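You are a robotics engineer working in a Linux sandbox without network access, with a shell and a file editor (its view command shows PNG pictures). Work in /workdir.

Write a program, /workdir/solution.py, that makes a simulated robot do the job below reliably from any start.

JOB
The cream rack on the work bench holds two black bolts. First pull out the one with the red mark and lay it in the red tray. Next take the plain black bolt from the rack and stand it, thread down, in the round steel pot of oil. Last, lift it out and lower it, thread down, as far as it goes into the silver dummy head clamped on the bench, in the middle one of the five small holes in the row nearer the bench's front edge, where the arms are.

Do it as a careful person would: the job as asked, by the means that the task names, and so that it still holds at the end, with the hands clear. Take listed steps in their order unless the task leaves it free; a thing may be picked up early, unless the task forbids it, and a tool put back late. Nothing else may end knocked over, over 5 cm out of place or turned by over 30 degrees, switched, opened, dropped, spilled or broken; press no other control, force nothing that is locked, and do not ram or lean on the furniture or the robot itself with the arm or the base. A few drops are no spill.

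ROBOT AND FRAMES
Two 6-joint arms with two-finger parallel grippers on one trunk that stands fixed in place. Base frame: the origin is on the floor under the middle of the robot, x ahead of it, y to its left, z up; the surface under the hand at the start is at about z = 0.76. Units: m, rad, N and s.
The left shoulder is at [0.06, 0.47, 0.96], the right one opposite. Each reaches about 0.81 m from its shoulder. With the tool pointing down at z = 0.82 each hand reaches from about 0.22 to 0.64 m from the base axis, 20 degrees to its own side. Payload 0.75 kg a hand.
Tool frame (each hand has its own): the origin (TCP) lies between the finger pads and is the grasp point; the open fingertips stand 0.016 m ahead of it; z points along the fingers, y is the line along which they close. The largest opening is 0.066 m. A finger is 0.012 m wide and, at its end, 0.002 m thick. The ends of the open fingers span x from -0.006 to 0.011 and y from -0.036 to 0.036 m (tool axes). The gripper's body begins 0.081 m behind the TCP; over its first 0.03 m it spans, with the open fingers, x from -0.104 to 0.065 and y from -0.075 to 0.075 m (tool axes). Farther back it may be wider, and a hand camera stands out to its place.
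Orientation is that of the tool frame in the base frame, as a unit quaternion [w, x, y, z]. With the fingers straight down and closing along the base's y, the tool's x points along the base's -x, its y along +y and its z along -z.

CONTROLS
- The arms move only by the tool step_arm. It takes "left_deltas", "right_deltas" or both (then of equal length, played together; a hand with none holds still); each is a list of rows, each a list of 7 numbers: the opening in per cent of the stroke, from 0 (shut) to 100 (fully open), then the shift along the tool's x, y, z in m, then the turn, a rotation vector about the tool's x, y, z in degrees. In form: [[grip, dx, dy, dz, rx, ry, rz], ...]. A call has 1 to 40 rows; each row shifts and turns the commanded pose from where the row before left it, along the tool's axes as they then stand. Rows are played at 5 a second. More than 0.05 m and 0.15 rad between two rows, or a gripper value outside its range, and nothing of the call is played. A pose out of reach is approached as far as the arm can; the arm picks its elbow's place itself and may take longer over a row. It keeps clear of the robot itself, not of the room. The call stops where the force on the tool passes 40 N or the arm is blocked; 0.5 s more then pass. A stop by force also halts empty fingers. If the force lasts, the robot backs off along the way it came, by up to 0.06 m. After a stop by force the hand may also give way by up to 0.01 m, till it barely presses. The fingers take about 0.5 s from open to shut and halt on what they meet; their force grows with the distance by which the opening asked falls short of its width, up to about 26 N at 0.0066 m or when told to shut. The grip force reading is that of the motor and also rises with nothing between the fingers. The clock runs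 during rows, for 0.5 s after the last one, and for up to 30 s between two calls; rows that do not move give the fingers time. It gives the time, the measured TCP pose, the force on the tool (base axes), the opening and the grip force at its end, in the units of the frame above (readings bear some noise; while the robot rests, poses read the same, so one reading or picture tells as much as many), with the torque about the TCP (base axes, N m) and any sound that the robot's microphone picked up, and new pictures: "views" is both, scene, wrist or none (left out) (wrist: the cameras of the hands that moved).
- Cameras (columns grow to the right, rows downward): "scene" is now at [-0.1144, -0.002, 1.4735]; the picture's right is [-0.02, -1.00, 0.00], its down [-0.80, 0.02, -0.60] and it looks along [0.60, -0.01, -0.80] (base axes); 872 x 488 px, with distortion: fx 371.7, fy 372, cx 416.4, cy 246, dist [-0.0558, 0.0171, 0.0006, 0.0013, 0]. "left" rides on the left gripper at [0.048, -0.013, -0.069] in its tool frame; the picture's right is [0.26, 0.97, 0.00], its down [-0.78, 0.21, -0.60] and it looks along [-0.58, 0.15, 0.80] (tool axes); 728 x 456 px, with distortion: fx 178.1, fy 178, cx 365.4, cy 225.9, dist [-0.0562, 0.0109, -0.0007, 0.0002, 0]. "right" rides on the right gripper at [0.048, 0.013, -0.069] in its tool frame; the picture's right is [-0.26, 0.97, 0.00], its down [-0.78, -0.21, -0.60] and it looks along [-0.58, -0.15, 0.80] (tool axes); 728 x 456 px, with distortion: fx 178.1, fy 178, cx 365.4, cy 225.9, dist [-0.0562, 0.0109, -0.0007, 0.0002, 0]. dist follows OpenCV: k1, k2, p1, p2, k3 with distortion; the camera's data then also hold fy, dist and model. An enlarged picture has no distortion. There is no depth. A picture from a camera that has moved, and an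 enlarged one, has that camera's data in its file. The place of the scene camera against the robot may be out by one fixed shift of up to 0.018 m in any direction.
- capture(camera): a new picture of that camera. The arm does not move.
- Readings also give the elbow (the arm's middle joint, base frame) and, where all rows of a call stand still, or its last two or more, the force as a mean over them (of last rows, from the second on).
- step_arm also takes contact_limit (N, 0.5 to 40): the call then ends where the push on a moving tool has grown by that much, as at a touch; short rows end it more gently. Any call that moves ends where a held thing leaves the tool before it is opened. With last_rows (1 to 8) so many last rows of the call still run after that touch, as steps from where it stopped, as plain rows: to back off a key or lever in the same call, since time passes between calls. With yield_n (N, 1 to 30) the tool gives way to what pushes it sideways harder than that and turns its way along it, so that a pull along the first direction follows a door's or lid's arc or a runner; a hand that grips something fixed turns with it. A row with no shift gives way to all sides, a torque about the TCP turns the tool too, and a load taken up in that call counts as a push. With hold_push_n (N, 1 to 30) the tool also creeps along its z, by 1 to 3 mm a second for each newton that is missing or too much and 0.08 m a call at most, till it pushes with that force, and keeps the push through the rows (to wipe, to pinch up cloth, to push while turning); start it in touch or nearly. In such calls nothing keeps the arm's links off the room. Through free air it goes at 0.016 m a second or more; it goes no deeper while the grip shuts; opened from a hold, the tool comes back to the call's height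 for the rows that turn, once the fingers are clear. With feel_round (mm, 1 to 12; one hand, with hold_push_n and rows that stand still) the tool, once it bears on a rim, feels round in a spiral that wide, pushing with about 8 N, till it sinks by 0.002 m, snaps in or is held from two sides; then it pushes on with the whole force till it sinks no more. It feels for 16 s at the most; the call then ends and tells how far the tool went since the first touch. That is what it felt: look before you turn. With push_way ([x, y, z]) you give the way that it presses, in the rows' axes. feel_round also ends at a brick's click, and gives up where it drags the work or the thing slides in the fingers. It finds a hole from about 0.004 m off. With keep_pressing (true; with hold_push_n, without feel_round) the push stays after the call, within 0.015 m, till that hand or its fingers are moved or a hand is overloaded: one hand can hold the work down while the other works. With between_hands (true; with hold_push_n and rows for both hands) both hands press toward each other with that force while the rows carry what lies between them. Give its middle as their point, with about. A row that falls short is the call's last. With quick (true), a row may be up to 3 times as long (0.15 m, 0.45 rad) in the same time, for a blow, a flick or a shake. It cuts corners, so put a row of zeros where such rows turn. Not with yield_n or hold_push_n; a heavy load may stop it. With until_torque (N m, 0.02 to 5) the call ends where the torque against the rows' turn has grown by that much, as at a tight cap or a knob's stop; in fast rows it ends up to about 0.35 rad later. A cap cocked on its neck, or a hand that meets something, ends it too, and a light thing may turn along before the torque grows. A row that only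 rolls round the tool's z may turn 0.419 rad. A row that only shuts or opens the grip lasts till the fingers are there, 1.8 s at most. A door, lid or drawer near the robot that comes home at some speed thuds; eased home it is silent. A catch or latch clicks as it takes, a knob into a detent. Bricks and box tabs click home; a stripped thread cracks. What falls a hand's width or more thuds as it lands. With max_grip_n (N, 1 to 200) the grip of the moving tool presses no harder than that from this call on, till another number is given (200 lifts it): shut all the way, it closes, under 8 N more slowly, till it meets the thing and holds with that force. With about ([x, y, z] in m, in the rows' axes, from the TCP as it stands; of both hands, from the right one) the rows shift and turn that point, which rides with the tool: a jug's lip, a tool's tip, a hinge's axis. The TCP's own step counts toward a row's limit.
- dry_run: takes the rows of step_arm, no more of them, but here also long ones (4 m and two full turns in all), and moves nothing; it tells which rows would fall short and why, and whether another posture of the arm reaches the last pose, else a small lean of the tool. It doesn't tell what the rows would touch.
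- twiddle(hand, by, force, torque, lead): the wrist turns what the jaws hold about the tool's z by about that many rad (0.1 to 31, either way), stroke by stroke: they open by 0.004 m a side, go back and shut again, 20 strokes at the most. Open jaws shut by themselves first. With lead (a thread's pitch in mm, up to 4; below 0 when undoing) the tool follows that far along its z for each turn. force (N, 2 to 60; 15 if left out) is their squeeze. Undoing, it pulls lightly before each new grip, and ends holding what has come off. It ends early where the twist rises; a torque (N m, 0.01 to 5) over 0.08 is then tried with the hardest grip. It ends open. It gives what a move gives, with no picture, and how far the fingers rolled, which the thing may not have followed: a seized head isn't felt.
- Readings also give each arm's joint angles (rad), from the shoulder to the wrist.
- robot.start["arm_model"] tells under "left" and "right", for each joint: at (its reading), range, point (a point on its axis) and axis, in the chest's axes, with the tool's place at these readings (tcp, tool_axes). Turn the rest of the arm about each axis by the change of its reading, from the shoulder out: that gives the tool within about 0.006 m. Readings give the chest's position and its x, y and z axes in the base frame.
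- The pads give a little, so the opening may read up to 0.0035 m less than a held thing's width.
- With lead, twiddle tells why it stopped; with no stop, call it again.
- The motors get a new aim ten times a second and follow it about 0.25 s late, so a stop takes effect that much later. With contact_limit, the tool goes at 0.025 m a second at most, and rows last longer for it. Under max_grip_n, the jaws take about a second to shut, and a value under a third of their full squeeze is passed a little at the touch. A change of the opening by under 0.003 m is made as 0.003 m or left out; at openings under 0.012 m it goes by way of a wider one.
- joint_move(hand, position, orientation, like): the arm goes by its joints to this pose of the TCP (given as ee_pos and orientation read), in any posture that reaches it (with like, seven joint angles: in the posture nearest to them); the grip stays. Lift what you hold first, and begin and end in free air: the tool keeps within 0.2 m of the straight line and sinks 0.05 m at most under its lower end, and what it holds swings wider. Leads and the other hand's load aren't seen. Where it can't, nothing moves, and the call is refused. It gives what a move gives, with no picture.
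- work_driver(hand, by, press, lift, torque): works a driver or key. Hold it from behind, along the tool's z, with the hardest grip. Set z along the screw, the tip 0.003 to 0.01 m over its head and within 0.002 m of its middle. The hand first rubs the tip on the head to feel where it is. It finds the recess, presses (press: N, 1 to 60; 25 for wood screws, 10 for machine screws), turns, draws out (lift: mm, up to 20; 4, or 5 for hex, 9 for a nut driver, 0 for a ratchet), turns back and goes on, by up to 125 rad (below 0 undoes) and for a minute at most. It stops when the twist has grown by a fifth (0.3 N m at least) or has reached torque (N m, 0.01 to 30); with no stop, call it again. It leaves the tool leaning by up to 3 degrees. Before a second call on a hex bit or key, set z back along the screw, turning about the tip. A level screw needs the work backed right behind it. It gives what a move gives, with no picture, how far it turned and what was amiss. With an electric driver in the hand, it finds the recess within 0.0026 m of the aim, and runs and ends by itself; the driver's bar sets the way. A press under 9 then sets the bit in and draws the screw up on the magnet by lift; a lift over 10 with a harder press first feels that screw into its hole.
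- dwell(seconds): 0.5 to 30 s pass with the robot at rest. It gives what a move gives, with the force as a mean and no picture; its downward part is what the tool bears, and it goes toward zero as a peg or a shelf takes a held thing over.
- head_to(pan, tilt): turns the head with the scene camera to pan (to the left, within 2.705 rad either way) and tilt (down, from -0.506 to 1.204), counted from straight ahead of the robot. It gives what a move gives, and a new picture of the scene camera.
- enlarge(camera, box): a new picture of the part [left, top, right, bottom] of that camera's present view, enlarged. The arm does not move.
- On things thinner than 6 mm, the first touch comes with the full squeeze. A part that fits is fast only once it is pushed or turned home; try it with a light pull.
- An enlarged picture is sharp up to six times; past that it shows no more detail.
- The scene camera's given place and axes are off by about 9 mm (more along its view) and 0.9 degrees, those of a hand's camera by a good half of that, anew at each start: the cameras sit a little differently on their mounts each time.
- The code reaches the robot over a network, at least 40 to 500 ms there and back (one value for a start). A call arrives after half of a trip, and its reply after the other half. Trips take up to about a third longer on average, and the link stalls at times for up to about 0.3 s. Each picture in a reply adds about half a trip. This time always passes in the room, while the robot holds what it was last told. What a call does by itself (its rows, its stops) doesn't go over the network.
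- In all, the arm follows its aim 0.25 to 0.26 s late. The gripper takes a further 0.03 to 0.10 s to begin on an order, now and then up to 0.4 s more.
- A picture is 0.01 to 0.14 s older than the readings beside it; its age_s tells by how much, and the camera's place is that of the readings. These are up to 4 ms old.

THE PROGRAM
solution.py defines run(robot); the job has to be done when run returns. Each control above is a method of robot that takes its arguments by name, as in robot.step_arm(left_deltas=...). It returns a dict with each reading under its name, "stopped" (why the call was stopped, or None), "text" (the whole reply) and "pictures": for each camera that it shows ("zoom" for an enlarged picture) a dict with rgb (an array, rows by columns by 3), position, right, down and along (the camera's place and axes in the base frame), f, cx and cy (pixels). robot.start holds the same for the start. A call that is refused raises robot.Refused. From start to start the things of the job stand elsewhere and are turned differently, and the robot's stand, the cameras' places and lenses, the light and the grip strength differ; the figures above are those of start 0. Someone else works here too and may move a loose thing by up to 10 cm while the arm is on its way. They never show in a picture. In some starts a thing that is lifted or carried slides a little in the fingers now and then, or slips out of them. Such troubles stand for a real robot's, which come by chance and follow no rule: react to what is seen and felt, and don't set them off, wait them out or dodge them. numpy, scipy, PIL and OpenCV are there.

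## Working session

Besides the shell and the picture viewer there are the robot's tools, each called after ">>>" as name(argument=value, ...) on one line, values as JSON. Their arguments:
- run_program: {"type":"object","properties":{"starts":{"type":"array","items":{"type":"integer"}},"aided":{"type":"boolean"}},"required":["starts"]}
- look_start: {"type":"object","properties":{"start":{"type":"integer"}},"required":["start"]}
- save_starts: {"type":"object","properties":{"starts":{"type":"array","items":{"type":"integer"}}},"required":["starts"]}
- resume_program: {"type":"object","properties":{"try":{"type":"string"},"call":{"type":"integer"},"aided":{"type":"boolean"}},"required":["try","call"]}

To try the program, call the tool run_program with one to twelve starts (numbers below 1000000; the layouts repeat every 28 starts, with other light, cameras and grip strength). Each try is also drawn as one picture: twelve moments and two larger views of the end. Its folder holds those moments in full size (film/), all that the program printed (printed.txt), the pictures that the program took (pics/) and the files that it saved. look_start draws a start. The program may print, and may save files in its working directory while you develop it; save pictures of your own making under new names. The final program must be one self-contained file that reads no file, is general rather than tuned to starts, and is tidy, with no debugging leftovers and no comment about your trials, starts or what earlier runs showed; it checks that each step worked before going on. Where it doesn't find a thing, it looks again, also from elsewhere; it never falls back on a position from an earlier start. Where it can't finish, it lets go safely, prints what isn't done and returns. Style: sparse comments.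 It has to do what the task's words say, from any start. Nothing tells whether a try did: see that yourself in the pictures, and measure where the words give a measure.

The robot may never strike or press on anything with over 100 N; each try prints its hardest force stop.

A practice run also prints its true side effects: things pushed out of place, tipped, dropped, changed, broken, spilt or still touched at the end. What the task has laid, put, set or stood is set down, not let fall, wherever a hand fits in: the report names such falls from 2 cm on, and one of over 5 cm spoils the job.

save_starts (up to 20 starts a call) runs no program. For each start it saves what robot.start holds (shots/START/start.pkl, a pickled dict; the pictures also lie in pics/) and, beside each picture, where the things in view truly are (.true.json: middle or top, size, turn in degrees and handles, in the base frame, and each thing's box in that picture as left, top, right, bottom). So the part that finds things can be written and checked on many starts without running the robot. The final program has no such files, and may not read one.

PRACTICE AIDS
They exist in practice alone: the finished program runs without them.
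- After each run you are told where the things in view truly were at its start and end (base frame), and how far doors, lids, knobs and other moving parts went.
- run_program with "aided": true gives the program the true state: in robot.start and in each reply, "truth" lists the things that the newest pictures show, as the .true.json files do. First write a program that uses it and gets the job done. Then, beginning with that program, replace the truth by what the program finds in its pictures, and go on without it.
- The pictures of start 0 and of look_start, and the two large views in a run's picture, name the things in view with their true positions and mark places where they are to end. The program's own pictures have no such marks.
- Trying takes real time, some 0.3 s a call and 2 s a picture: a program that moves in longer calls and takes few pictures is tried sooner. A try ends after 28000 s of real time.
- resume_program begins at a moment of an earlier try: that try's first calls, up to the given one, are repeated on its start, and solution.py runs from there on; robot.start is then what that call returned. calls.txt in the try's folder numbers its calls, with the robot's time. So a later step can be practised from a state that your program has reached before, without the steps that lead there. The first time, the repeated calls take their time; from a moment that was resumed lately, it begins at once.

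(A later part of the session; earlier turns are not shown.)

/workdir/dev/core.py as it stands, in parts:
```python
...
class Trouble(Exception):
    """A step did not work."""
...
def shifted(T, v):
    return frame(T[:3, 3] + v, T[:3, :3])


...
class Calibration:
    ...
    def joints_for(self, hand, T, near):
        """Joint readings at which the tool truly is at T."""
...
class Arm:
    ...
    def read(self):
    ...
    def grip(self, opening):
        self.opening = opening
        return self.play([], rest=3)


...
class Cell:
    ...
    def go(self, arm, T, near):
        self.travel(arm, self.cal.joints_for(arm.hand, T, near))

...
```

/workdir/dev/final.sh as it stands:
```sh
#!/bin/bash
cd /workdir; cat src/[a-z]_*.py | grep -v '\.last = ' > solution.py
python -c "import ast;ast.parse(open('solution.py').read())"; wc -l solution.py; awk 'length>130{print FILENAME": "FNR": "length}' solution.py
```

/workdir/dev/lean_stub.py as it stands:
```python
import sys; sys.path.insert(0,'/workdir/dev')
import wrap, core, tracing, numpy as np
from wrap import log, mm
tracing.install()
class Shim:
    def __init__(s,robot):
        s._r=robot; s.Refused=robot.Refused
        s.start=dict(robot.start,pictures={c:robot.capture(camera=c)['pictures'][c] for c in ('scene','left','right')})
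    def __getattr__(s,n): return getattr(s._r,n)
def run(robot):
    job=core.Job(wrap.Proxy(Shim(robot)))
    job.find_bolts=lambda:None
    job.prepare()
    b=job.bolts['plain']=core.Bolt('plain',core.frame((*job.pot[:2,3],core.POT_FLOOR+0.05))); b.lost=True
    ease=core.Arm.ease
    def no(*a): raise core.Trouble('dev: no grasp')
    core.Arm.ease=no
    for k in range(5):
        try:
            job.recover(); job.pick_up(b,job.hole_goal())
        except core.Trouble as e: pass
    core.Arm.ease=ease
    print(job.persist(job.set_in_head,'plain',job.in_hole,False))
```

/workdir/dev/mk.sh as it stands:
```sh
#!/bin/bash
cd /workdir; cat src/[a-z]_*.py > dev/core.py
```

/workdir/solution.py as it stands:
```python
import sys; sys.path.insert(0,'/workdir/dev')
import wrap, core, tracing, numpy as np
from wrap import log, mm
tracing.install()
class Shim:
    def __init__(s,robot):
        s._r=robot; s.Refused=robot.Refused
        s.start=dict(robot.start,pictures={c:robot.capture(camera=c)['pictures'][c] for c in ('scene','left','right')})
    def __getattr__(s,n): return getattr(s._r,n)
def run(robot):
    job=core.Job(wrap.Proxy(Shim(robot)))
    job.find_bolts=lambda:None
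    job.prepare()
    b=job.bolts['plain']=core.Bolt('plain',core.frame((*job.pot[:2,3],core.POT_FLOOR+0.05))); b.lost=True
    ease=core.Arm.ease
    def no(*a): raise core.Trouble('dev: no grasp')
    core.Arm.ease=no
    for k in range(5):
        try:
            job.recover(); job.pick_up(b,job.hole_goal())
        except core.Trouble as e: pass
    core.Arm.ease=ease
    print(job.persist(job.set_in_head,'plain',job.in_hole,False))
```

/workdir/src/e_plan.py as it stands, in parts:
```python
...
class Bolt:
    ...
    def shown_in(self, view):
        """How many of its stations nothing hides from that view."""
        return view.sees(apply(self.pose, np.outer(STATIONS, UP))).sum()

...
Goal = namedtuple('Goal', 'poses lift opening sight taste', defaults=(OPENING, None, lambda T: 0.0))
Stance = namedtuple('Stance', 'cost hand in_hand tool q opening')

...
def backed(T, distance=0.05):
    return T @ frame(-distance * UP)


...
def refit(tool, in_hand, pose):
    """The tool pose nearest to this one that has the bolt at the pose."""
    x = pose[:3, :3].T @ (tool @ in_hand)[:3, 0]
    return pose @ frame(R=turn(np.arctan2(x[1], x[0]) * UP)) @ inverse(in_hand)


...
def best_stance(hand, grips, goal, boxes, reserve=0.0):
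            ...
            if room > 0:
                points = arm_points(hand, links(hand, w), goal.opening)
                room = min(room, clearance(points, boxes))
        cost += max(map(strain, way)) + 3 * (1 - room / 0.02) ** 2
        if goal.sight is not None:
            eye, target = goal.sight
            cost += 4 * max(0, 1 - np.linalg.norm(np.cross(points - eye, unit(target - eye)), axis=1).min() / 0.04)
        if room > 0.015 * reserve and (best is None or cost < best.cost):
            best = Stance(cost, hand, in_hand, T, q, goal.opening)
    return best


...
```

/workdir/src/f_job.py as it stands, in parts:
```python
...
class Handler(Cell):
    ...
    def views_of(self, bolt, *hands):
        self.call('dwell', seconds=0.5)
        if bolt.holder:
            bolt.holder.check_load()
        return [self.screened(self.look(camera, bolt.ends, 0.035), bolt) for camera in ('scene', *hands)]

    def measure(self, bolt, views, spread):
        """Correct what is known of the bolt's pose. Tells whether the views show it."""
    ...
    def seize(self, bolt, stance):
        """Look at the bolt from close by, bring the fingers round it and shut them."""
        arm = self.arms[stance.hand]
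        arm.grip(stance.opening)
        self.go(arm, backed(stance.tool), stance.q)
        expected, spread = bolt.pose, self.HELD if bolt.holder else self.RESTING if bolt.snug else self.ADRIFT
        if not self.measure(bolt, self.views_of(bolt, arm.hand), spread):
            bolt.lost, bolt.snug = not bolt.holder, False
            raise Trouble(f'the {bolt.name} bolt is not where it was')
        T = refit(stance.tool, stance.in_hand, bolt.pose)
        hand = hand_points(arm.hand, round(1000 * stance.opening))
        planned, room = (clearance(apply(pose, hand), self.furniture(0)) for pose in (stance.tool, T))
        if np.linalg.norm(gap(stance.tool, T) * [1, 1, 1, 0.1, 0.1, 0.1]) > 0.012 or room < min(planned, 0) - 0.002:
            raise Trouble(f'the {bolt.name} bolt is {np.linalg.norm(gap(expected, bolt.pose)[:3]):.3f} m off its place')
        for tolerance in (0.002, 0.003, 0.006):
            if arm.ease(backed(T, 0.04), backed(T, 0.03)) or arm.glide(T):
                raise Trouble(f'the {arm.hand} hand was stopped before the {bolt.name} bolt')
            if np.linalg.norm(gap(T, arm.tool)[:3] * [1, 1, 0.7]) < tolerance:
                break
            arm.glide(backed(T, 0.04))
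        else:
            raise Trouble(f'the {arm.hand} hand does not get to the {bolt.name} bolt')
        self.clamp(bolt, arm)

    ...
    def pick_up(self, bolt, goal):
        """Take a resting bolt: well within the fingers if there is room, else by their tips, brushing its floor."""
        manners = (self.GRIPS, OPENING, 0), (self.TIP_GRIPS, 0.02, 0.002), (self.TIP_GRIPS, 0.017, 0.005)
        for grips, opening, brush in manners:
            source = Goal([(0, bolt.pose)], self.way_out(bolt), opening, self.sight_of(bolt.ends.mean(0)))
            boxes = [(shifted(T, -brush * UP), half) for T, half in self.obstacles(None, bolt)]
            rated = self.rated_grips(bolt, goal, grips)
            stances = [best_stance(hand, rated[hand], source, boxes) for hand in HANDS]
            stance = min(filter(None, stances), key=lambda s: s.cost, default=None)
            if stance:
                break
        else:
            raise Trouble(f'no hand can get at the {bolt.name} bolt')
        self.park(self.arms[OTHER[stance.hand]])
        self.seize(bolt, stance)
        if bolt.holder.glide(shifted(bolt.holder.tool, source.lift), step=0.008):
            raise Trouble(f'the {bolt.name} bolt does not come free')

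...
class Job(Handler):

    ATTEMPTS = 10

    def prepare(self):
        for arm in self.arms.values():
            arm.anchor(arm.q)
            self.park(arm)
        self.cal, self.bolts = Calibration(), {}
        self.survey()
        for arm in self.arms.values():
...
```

```bash
cd /workdir && python3 - <<'F'
def sub(p,a,b):
    s=open(p).read(); assert s.count(a)==1,(p,a,s.count(a)); open(p,'w').write(s.replace(a,b))
sub('src/e_plan.py',"'cost hand in_hand tool q opening')","'cost hand in_hand tool q opening lift')")
sub('src/e_plan.py',"Stance(cost, hand, in_hand, T, q, goal.opening)","Stance(cost, hand, in_hand, T, q, goal.opening, goal.lift)")
sub('src/f_job.py','''        arm.grip(stance.opening)
        self.go(arm, backed(stance.tool), stance.q)
        expected, spread = bolt.pose, self.HELD if bolt.holder else self.RESTING if bolt.snug else self.ADRIFT
        if not self.measure(bolt, self.views_of(bolt, arm.hand), spread):
            bolt.lost, bolt.snug = not bolt.holder, False
            raise Trouble(f'the {bolt.name} bolt is not where it was')
        T = refit(stance.tool, stance.in_hand, bolt.pose)
''','''        arm.grip(stance.opening)
        expected, spread = bolt.pose, self.HELD if bolt.holder else self.RESTING if bolt.snug else self.ADRIFT
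        earlier = self.views_of(bolt) if spread is self.ADRIFT else []
        self.go(arm, backed(stance.tool), stance.q)
        views = self.views_of(bolt, arm.hand)
        if not self.measure(bolt, views, spread):
            bolt.lost, bolt.snug = not bolt.holder, False
            raise Trouble(f'the {bolt.name} bolt is not where it was')
        if earlier and bolt.shown_in(views[0]) < 12:  # the hand's view alone leaves the depth loose
            self.measure(bolt, earlier + views, spread)
        T = refit(stance.tool, stance.in_hand, bolt.pose)
''')
sub('src/f_job.py','''m off its place')
''','''m off its place')
        self.cal.joints_for(arm.hand, shifted(T, stance.lift), stance.q)  # raises if the lift is out of reach
''')
sub('src/f_job.py',"shifted(bolt.holder.tool, source.lift)","shifted(bolt.holder.tool, stance.lift)")
sub('src/f_job.py',"ATTEMPTS = 10","ATTEMPTS = 15")
F
grep -n "Stance(" src/*.py; bash dev/mk.sh; grep -n '.\{121,\}' src/*.py; sed -i 's/range(5)/range(2)/' dev/lean_stub.py; cp dev/lean_stub.py solution.py
```

```text
src/e_plan.py:107:            best = Stance(cost, hand, in_hand, T, q, goal.opening, goal.lift)
```

>>> resume_program(try="056_start5073", call=227, aided=true)

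```text
start 5073: the program ran to its end; ended at 959 s after 177 calls; force stops 0; side effects: none; picture: runs/060_start5073/film.png
truly, at the start (base frame, m): red-marked reject bolt middle [0.55, -0.312, 0.837], turned 48.0 degrees; reject tray top [0.343, 0.229, 0.764], turned 120.0 degrees; head bolt middle [0.5, -0.268, 0.837], turned -90.0 degrees; steel oil pot middle [0.404, -0.001, 0.79], turned -30.0 degrees; red parts tray middle [0.343, 0.229, 0.78], turned 120.0 degrees; dummy head on the bench middle [0.63, 0.033, 0.843], turned -90.0 degrees; probe tool zero button middle [0.518, 0.403, 1.016], slid to -0.0 (shut 0.0, open 0.004); right seat foot middle [0.52, 0.391, 0.89], slid to -0.0 (shut 0.0, open 0.003); probe tool slide switch middle [0.518, 0.447, 1.016], slid to 0.0 (shut 0.0, open 0.012); black run-in button middle [0.515, -0.403, 0.836], slid to -0.0 (shut 0.0, open 0.004); fourth probe middle [0.52, 0.439, 0.845], slid to -0.0 (shut 0.0, open 0.014); green run-out button middle [0.515, -0.463, 0.836], slid to -0.0 (shut 0.0, open 0.004)
truly, at the end (base frame, m): red-marked reject bolt middle [0.342, 0.232, 0.771], turned 33.0 degrees; reject tray top [0.343, 0.229, 0.764], turned 120.0 degrees; head bolt middle [0.583, 0.044, 0.843], turned -122.0 degrees; steel oil pot middle [0.405, -0.002, 0.79], turned -29.0 degrees; probe tool zero button middle [0.518, 0.403, 1.016], slid to -0.0 (shut 0.0, open 0.004); probe tool slide switch middle [0.518, 0.447, 1.016], slid to 0.0 (shut 0.0, open 0.012); multi-probe tool middle [0.531, 0.535, 0.973], turned -90.0 degrees; fourth probe middle [0.52, 0.439, 0.845], slid to -0.0 (shut 0.0, open 0.014); black run-in button middle [0.515, -0.403, 0.836], slid to -0.0 (shut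 0.0, open 0.004); green run-out button middle [0.515, -0.463, 0.836], slid to -0.0 (shut 0.0, open 0.004); third probe middle [0.52, 0.535, 0.845], slid to -0.0 (shut 0.0, open 0.014); red parts tray middle [0.343, 0.229, 0.78], turned 120.0 degrees; second probe middle [0.52, 0.631, 0.845], slid to -0.0 (shut 0.0, open 0.014); main switch middle [0.655, -0.433, 0.844], turned to 90.0 degrees (shut 0.0, open 90.0)
truly, parts that move: probe tool zero button slides from 0 (shut) to 4 (open) mm: -0 at the start, -0 to -0 on the way, -0 at the end; right seat foot slides from 0 (shut) to 3 (open) mm: -0 at the start, -0 to -0 on the way, -0 at the end; probe tool slide switch slides from 0 (shut) to 12 (open) mm: 0 at the start, 0 to 0 on the way, 0 at the end; black run-in button slides from 0 (shut) to 4 (open) mm: -0 at the start, -0 to -0 on the way, -0 at the end; fourth probe slides from 0 (shut) to 14 (open) mm: -0 at the start, -0 to -0 on the way, -0 at the end; green run-out button slides from 0 (shut) to 4 (open) mm: -0 at the start, -0 to -0 on the way, -0 at the end; third probe slides from 0 (shut) to 14 (open) mm: -0 at the start, -0 to -0 on the way, -0 at the end; second probe slides from 0 (shut) to 14 (open) mm: -0 at the start, -0 to -0 on the way, -0 at the end
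Trouble: the plain bolt slipped out of the left hand
True
```

```bash
cd /workdir; sed -n '/found pot/,$p' runs/060_start5073/log.txt | grep -E "measure|TROUBLE|seize|DROP|search|fit_fallen|STOP|grip .* 0 ->|glide" | cut -c1-180 | head -50
```

```text
#71 == search plain centre [403.9  -2.2 885. ] tilt 0.0 [0. 0.]
  fit_fallen ['scene', 'right'] [21.  49.4] [[420.0, 28.0, 766.0], [392.0, -77.0, 858.0]]
#80 searched plain centre [406.2 -24.9 812.1] tilt 49.8 [-11.3 -42.3] truth(#78) [407. -25. 815.] tilt 48
#80 seize left cost 9.6 h 110.3 slant 35.0 az -6.0 [-68.  51.  60.  42.  56. -15.]
#88 measure True [10.1 25. ] plain centre [404.8 -26.4 813.9] tilt 49.5 [ -6.1 -43.1] truth(#88) [407. -25. 815.] tilt 48
#88 measure True [21.5 50. ] plain centre [402.5 -24.2 817.5] tilt 48.7 [-11.2 -41.6] truth(#88) [407. -25. 815.] tilt 48
TROUBLE dev: no grasp
#89    glide left [333.  -45.6 914.7] miss [-0.2 -1.   1.2] [-0.1  0.1  0.2]  F [  8. -25.  -2.] 
#95 measure True [12.2 25. ] plain centre [402.8 -24.5 817.3] tilt 48.6 [-11.5 -41.4] truth(#95) [407. -25. 815.] tilt 48
#95 seize left cost 8.4 h 110.3 slant 35.0 az -13.6 [-65.  48.  61.  31.  54.  -0.]
#103 measure True [12.7 25. ] plain centre [404.9 -24.9 815.8] tilt 46.2 [-13.4 -39.1] truth(#103) [407. -25. 815.] tilt 48
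#103 measure True [23.5 50. ] plain centre [404.6 -24.6 815.2] tilt 49.2 [-10.9 -42. ] truth(#103) [407. -25. 815.] tilt 48
TROUBLE dev: no grasp
#109 measure True [12.1 25. ] plain centre [404.6 -24.8 815. ] tilt 49.1 [-11.  -41.9] truth(#109) [407. -25. 815.] tilt 48
#109 seize left cost 9.2 h 110.3 slant 35.0 az -6.7 [-68.  50.  61.  42.  55. -16.]
#117 measure True [10.2 25. ] plain centre [406.3 -26.1 814.6] tilt 48.8 [-10.7 -41.8] truth(#117) [407. -25. 815.] tilt 48
#117 measure True [21.7 50. ] plain centre [404.  -24.9 815.8] tilt 47.6 [-12.1 -40.5] truth(#117) [407. -25. 815.] tilt 48
#119    glide left [393.9 -51.1 844.7] miss [ 0.2 -0.4  0.9] [ 0.1  0.  -0.3]  F [-9. 23.  3.] 
#120   grip left 0 -> 0.0087
#120 seized plain centre [404.6 -24.7 816.3] tilt 47.7 [-12.2 -40.6] grip h 111.7 slant 34.8 ahead 2.0 y -0.0
STOP #121 step_arm stopped in row 6 (left hand): the held thing left the tool; the commanded pose is now the measured one
TROUBLE the plain bolt slipped out of the left hand
#126 == search plain centre [403.6 -34.9 858.3] tilt 47.3 [-12.1 -40.3]
  fit_fallen ['scene', 'right'] [24.2 49.6] [[410.0, 30.0, 766.0], [404.0, -78.0, 858.0]]
#135 searched plain centre [407.3 -23.9 812.1] tilt 49.8 [ -2.6 -43.7] truth(#133) [408. -24. 814.] tilt 49
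#135 seize left cost 11.6 h 112.6 slant 22.0 az -29.9 [-62.  46.  67.  24.  43.   2.]
#143 measure True [14.5 33. ] plain centre [408.2 -25.  813.3] tilt 46.4 [ -4.7 -41.2] truth(#143) [408. -24. 814.] tilt 49
#143 measure True [24.8 56. ] plain centre [409.5 -27.3 812. ] tilt 45.5 [ -5.7 -40.5] truth(#143) [408. -24. 814.] tilt 49
#145    glide left [401.  -51.5 844.9] miss [-1.4  1.  -0.2] [0.3 0.2 0.2]  F [-11.  19.   3.] 
#146   grip left 0 -> 0.0087
#146 seized plain centre [409.3 -27.4 811.9] tilt 45.4 [ -5.5 -40.4] grip h 112.6 slant 22.1 ahead 6.6 y 0.0
#147    glide left [401.5 -74.2 925.3] miss [ 0.7 -2.  -1.8] [-0.3 -0.2 -0.2] tip miss [ 1.2 -2.5 -2.2] F [-4. 10. -8.] 
#152 measure True [13.2 24. ] plain centre [579.9  45.1 967.1] tilt 3.2 [ 3.  -1.3] grip h 113.8 slant 19.2 ahead 7.7 y 0.2 truth(#152) [580.  47. 971.] tilt 4
#158 measure True [15.5 24. ] plain centre [578.8  43.6 953.7] tilt 0.5 [-0.4  0.2] grip h 112.2 slant 19.6 ahead 5.3 y 0.3 truth(#158) [580.  45. 954.] tilt 1
#162 measure True [15.7 24. ] plain centre [580.4  42.8 951.5] tilt 0.4 [-0.  -0.4] grip h 112.9 slant 19.7 ahead 5.8 y 0.6 truth(#162) [581.  45. 953.] tilt 2
#163    glide left [574.9  45.8 979.1] miss [0.2 0.9 0.1] [ 0.1 -0.4  0.2] tip miss [0.9 1.2 0.1] F [ 3. -3.  5.] 
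#164    glide left [574.9  45.9 945. ] miss [ 0.3  1.1 -1.9] [ 0.4 -0.2 -0.1] tip miss [ 0.6  1.8 -1.9] F [1. 0. 5.] 
#165    glide left [574.6  46.  915. ] miss [-0.1  1.1 -2. ] [-0.1 -0.2 -0.1] tip miss [ 0.2  0.9 -2. ] F [ 1. -0.  6.] 
#166    glide left [576.   43.6 889.7] miss [ 1.3 -1.3  0.4] [-0.1 -0.4 -0.2] tip miss [ 2.1 -1.5  0.4] F [-8. 10.  5.] 
#170    glide left [531.4  57.6 907.6] miss [-0.1 -0.9  1. ] [-0.2 -0.6 -0.1]  F [ 13. -15.  -7.] 
#174 measure True [5. 7.] plain centre [580.6  42.9 840.8] tilt 0.3 [ 0.  -0.3] truth(#174) [583.  44. 843.] tilt 0
```

```bash
cd /workdir && bash dev/final.sh && grep -n '.\{121,\}' solution.py; cp solution.py tmp/cand_061.py; diff tmp/fallback_056.py solution.py
```

```text
1835 solution.py
1165c1165
< Stance = namedtuple('Stance', 'cost hand in_hand tool q opening')
---
> Stance = namedtuple('Stance', 'cost hand in_hand tool q opening lift')
1230c1230
<             best = Stance(cost, hand, in_hand, T, q, goal.opening)
---
>             best = Stance(cost, hand, in_hand, T, q, goal.opening, goal.lift)
1439d1438
<         self.go(arm, backed(stance.tool), stance.q)
1441c1440,1443
<         if not self.measure(bolt, self.views_of(bolt, arm.hand), spread):
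---
>         earlier = self.views_of(bolt) if spread is self.ADRIFT else []
>         self.go(arm, backed(stance.tool), stance.q)
>         views = self.views_of(bolt, arm.hand)
>         if not self.measure(bolt, views, spread):
1443a1446,1447
>         if earlier and bolt.shown_in(views[0]) < 12:  # the hand's view alone leaves the depth loose
>             self.measure(bolt, earlier + views, spread)
1448a1453
>         self.cal.joints_for(arm.hand, shifted(T, stance.lift), stance.q)  # raises if the lift is out of reach
1498c1503
<         if bolt.holder.glide(shifted(bolt.holder.tool, source.lift), step=0.008):
---
>         if bolt.holder.glide(shifted(bolt.holder.tool, stance.lift), step=0.008):
1599c1604
<     ATTEMPTS = 10
---
>     ATTEMPTS = 15
```

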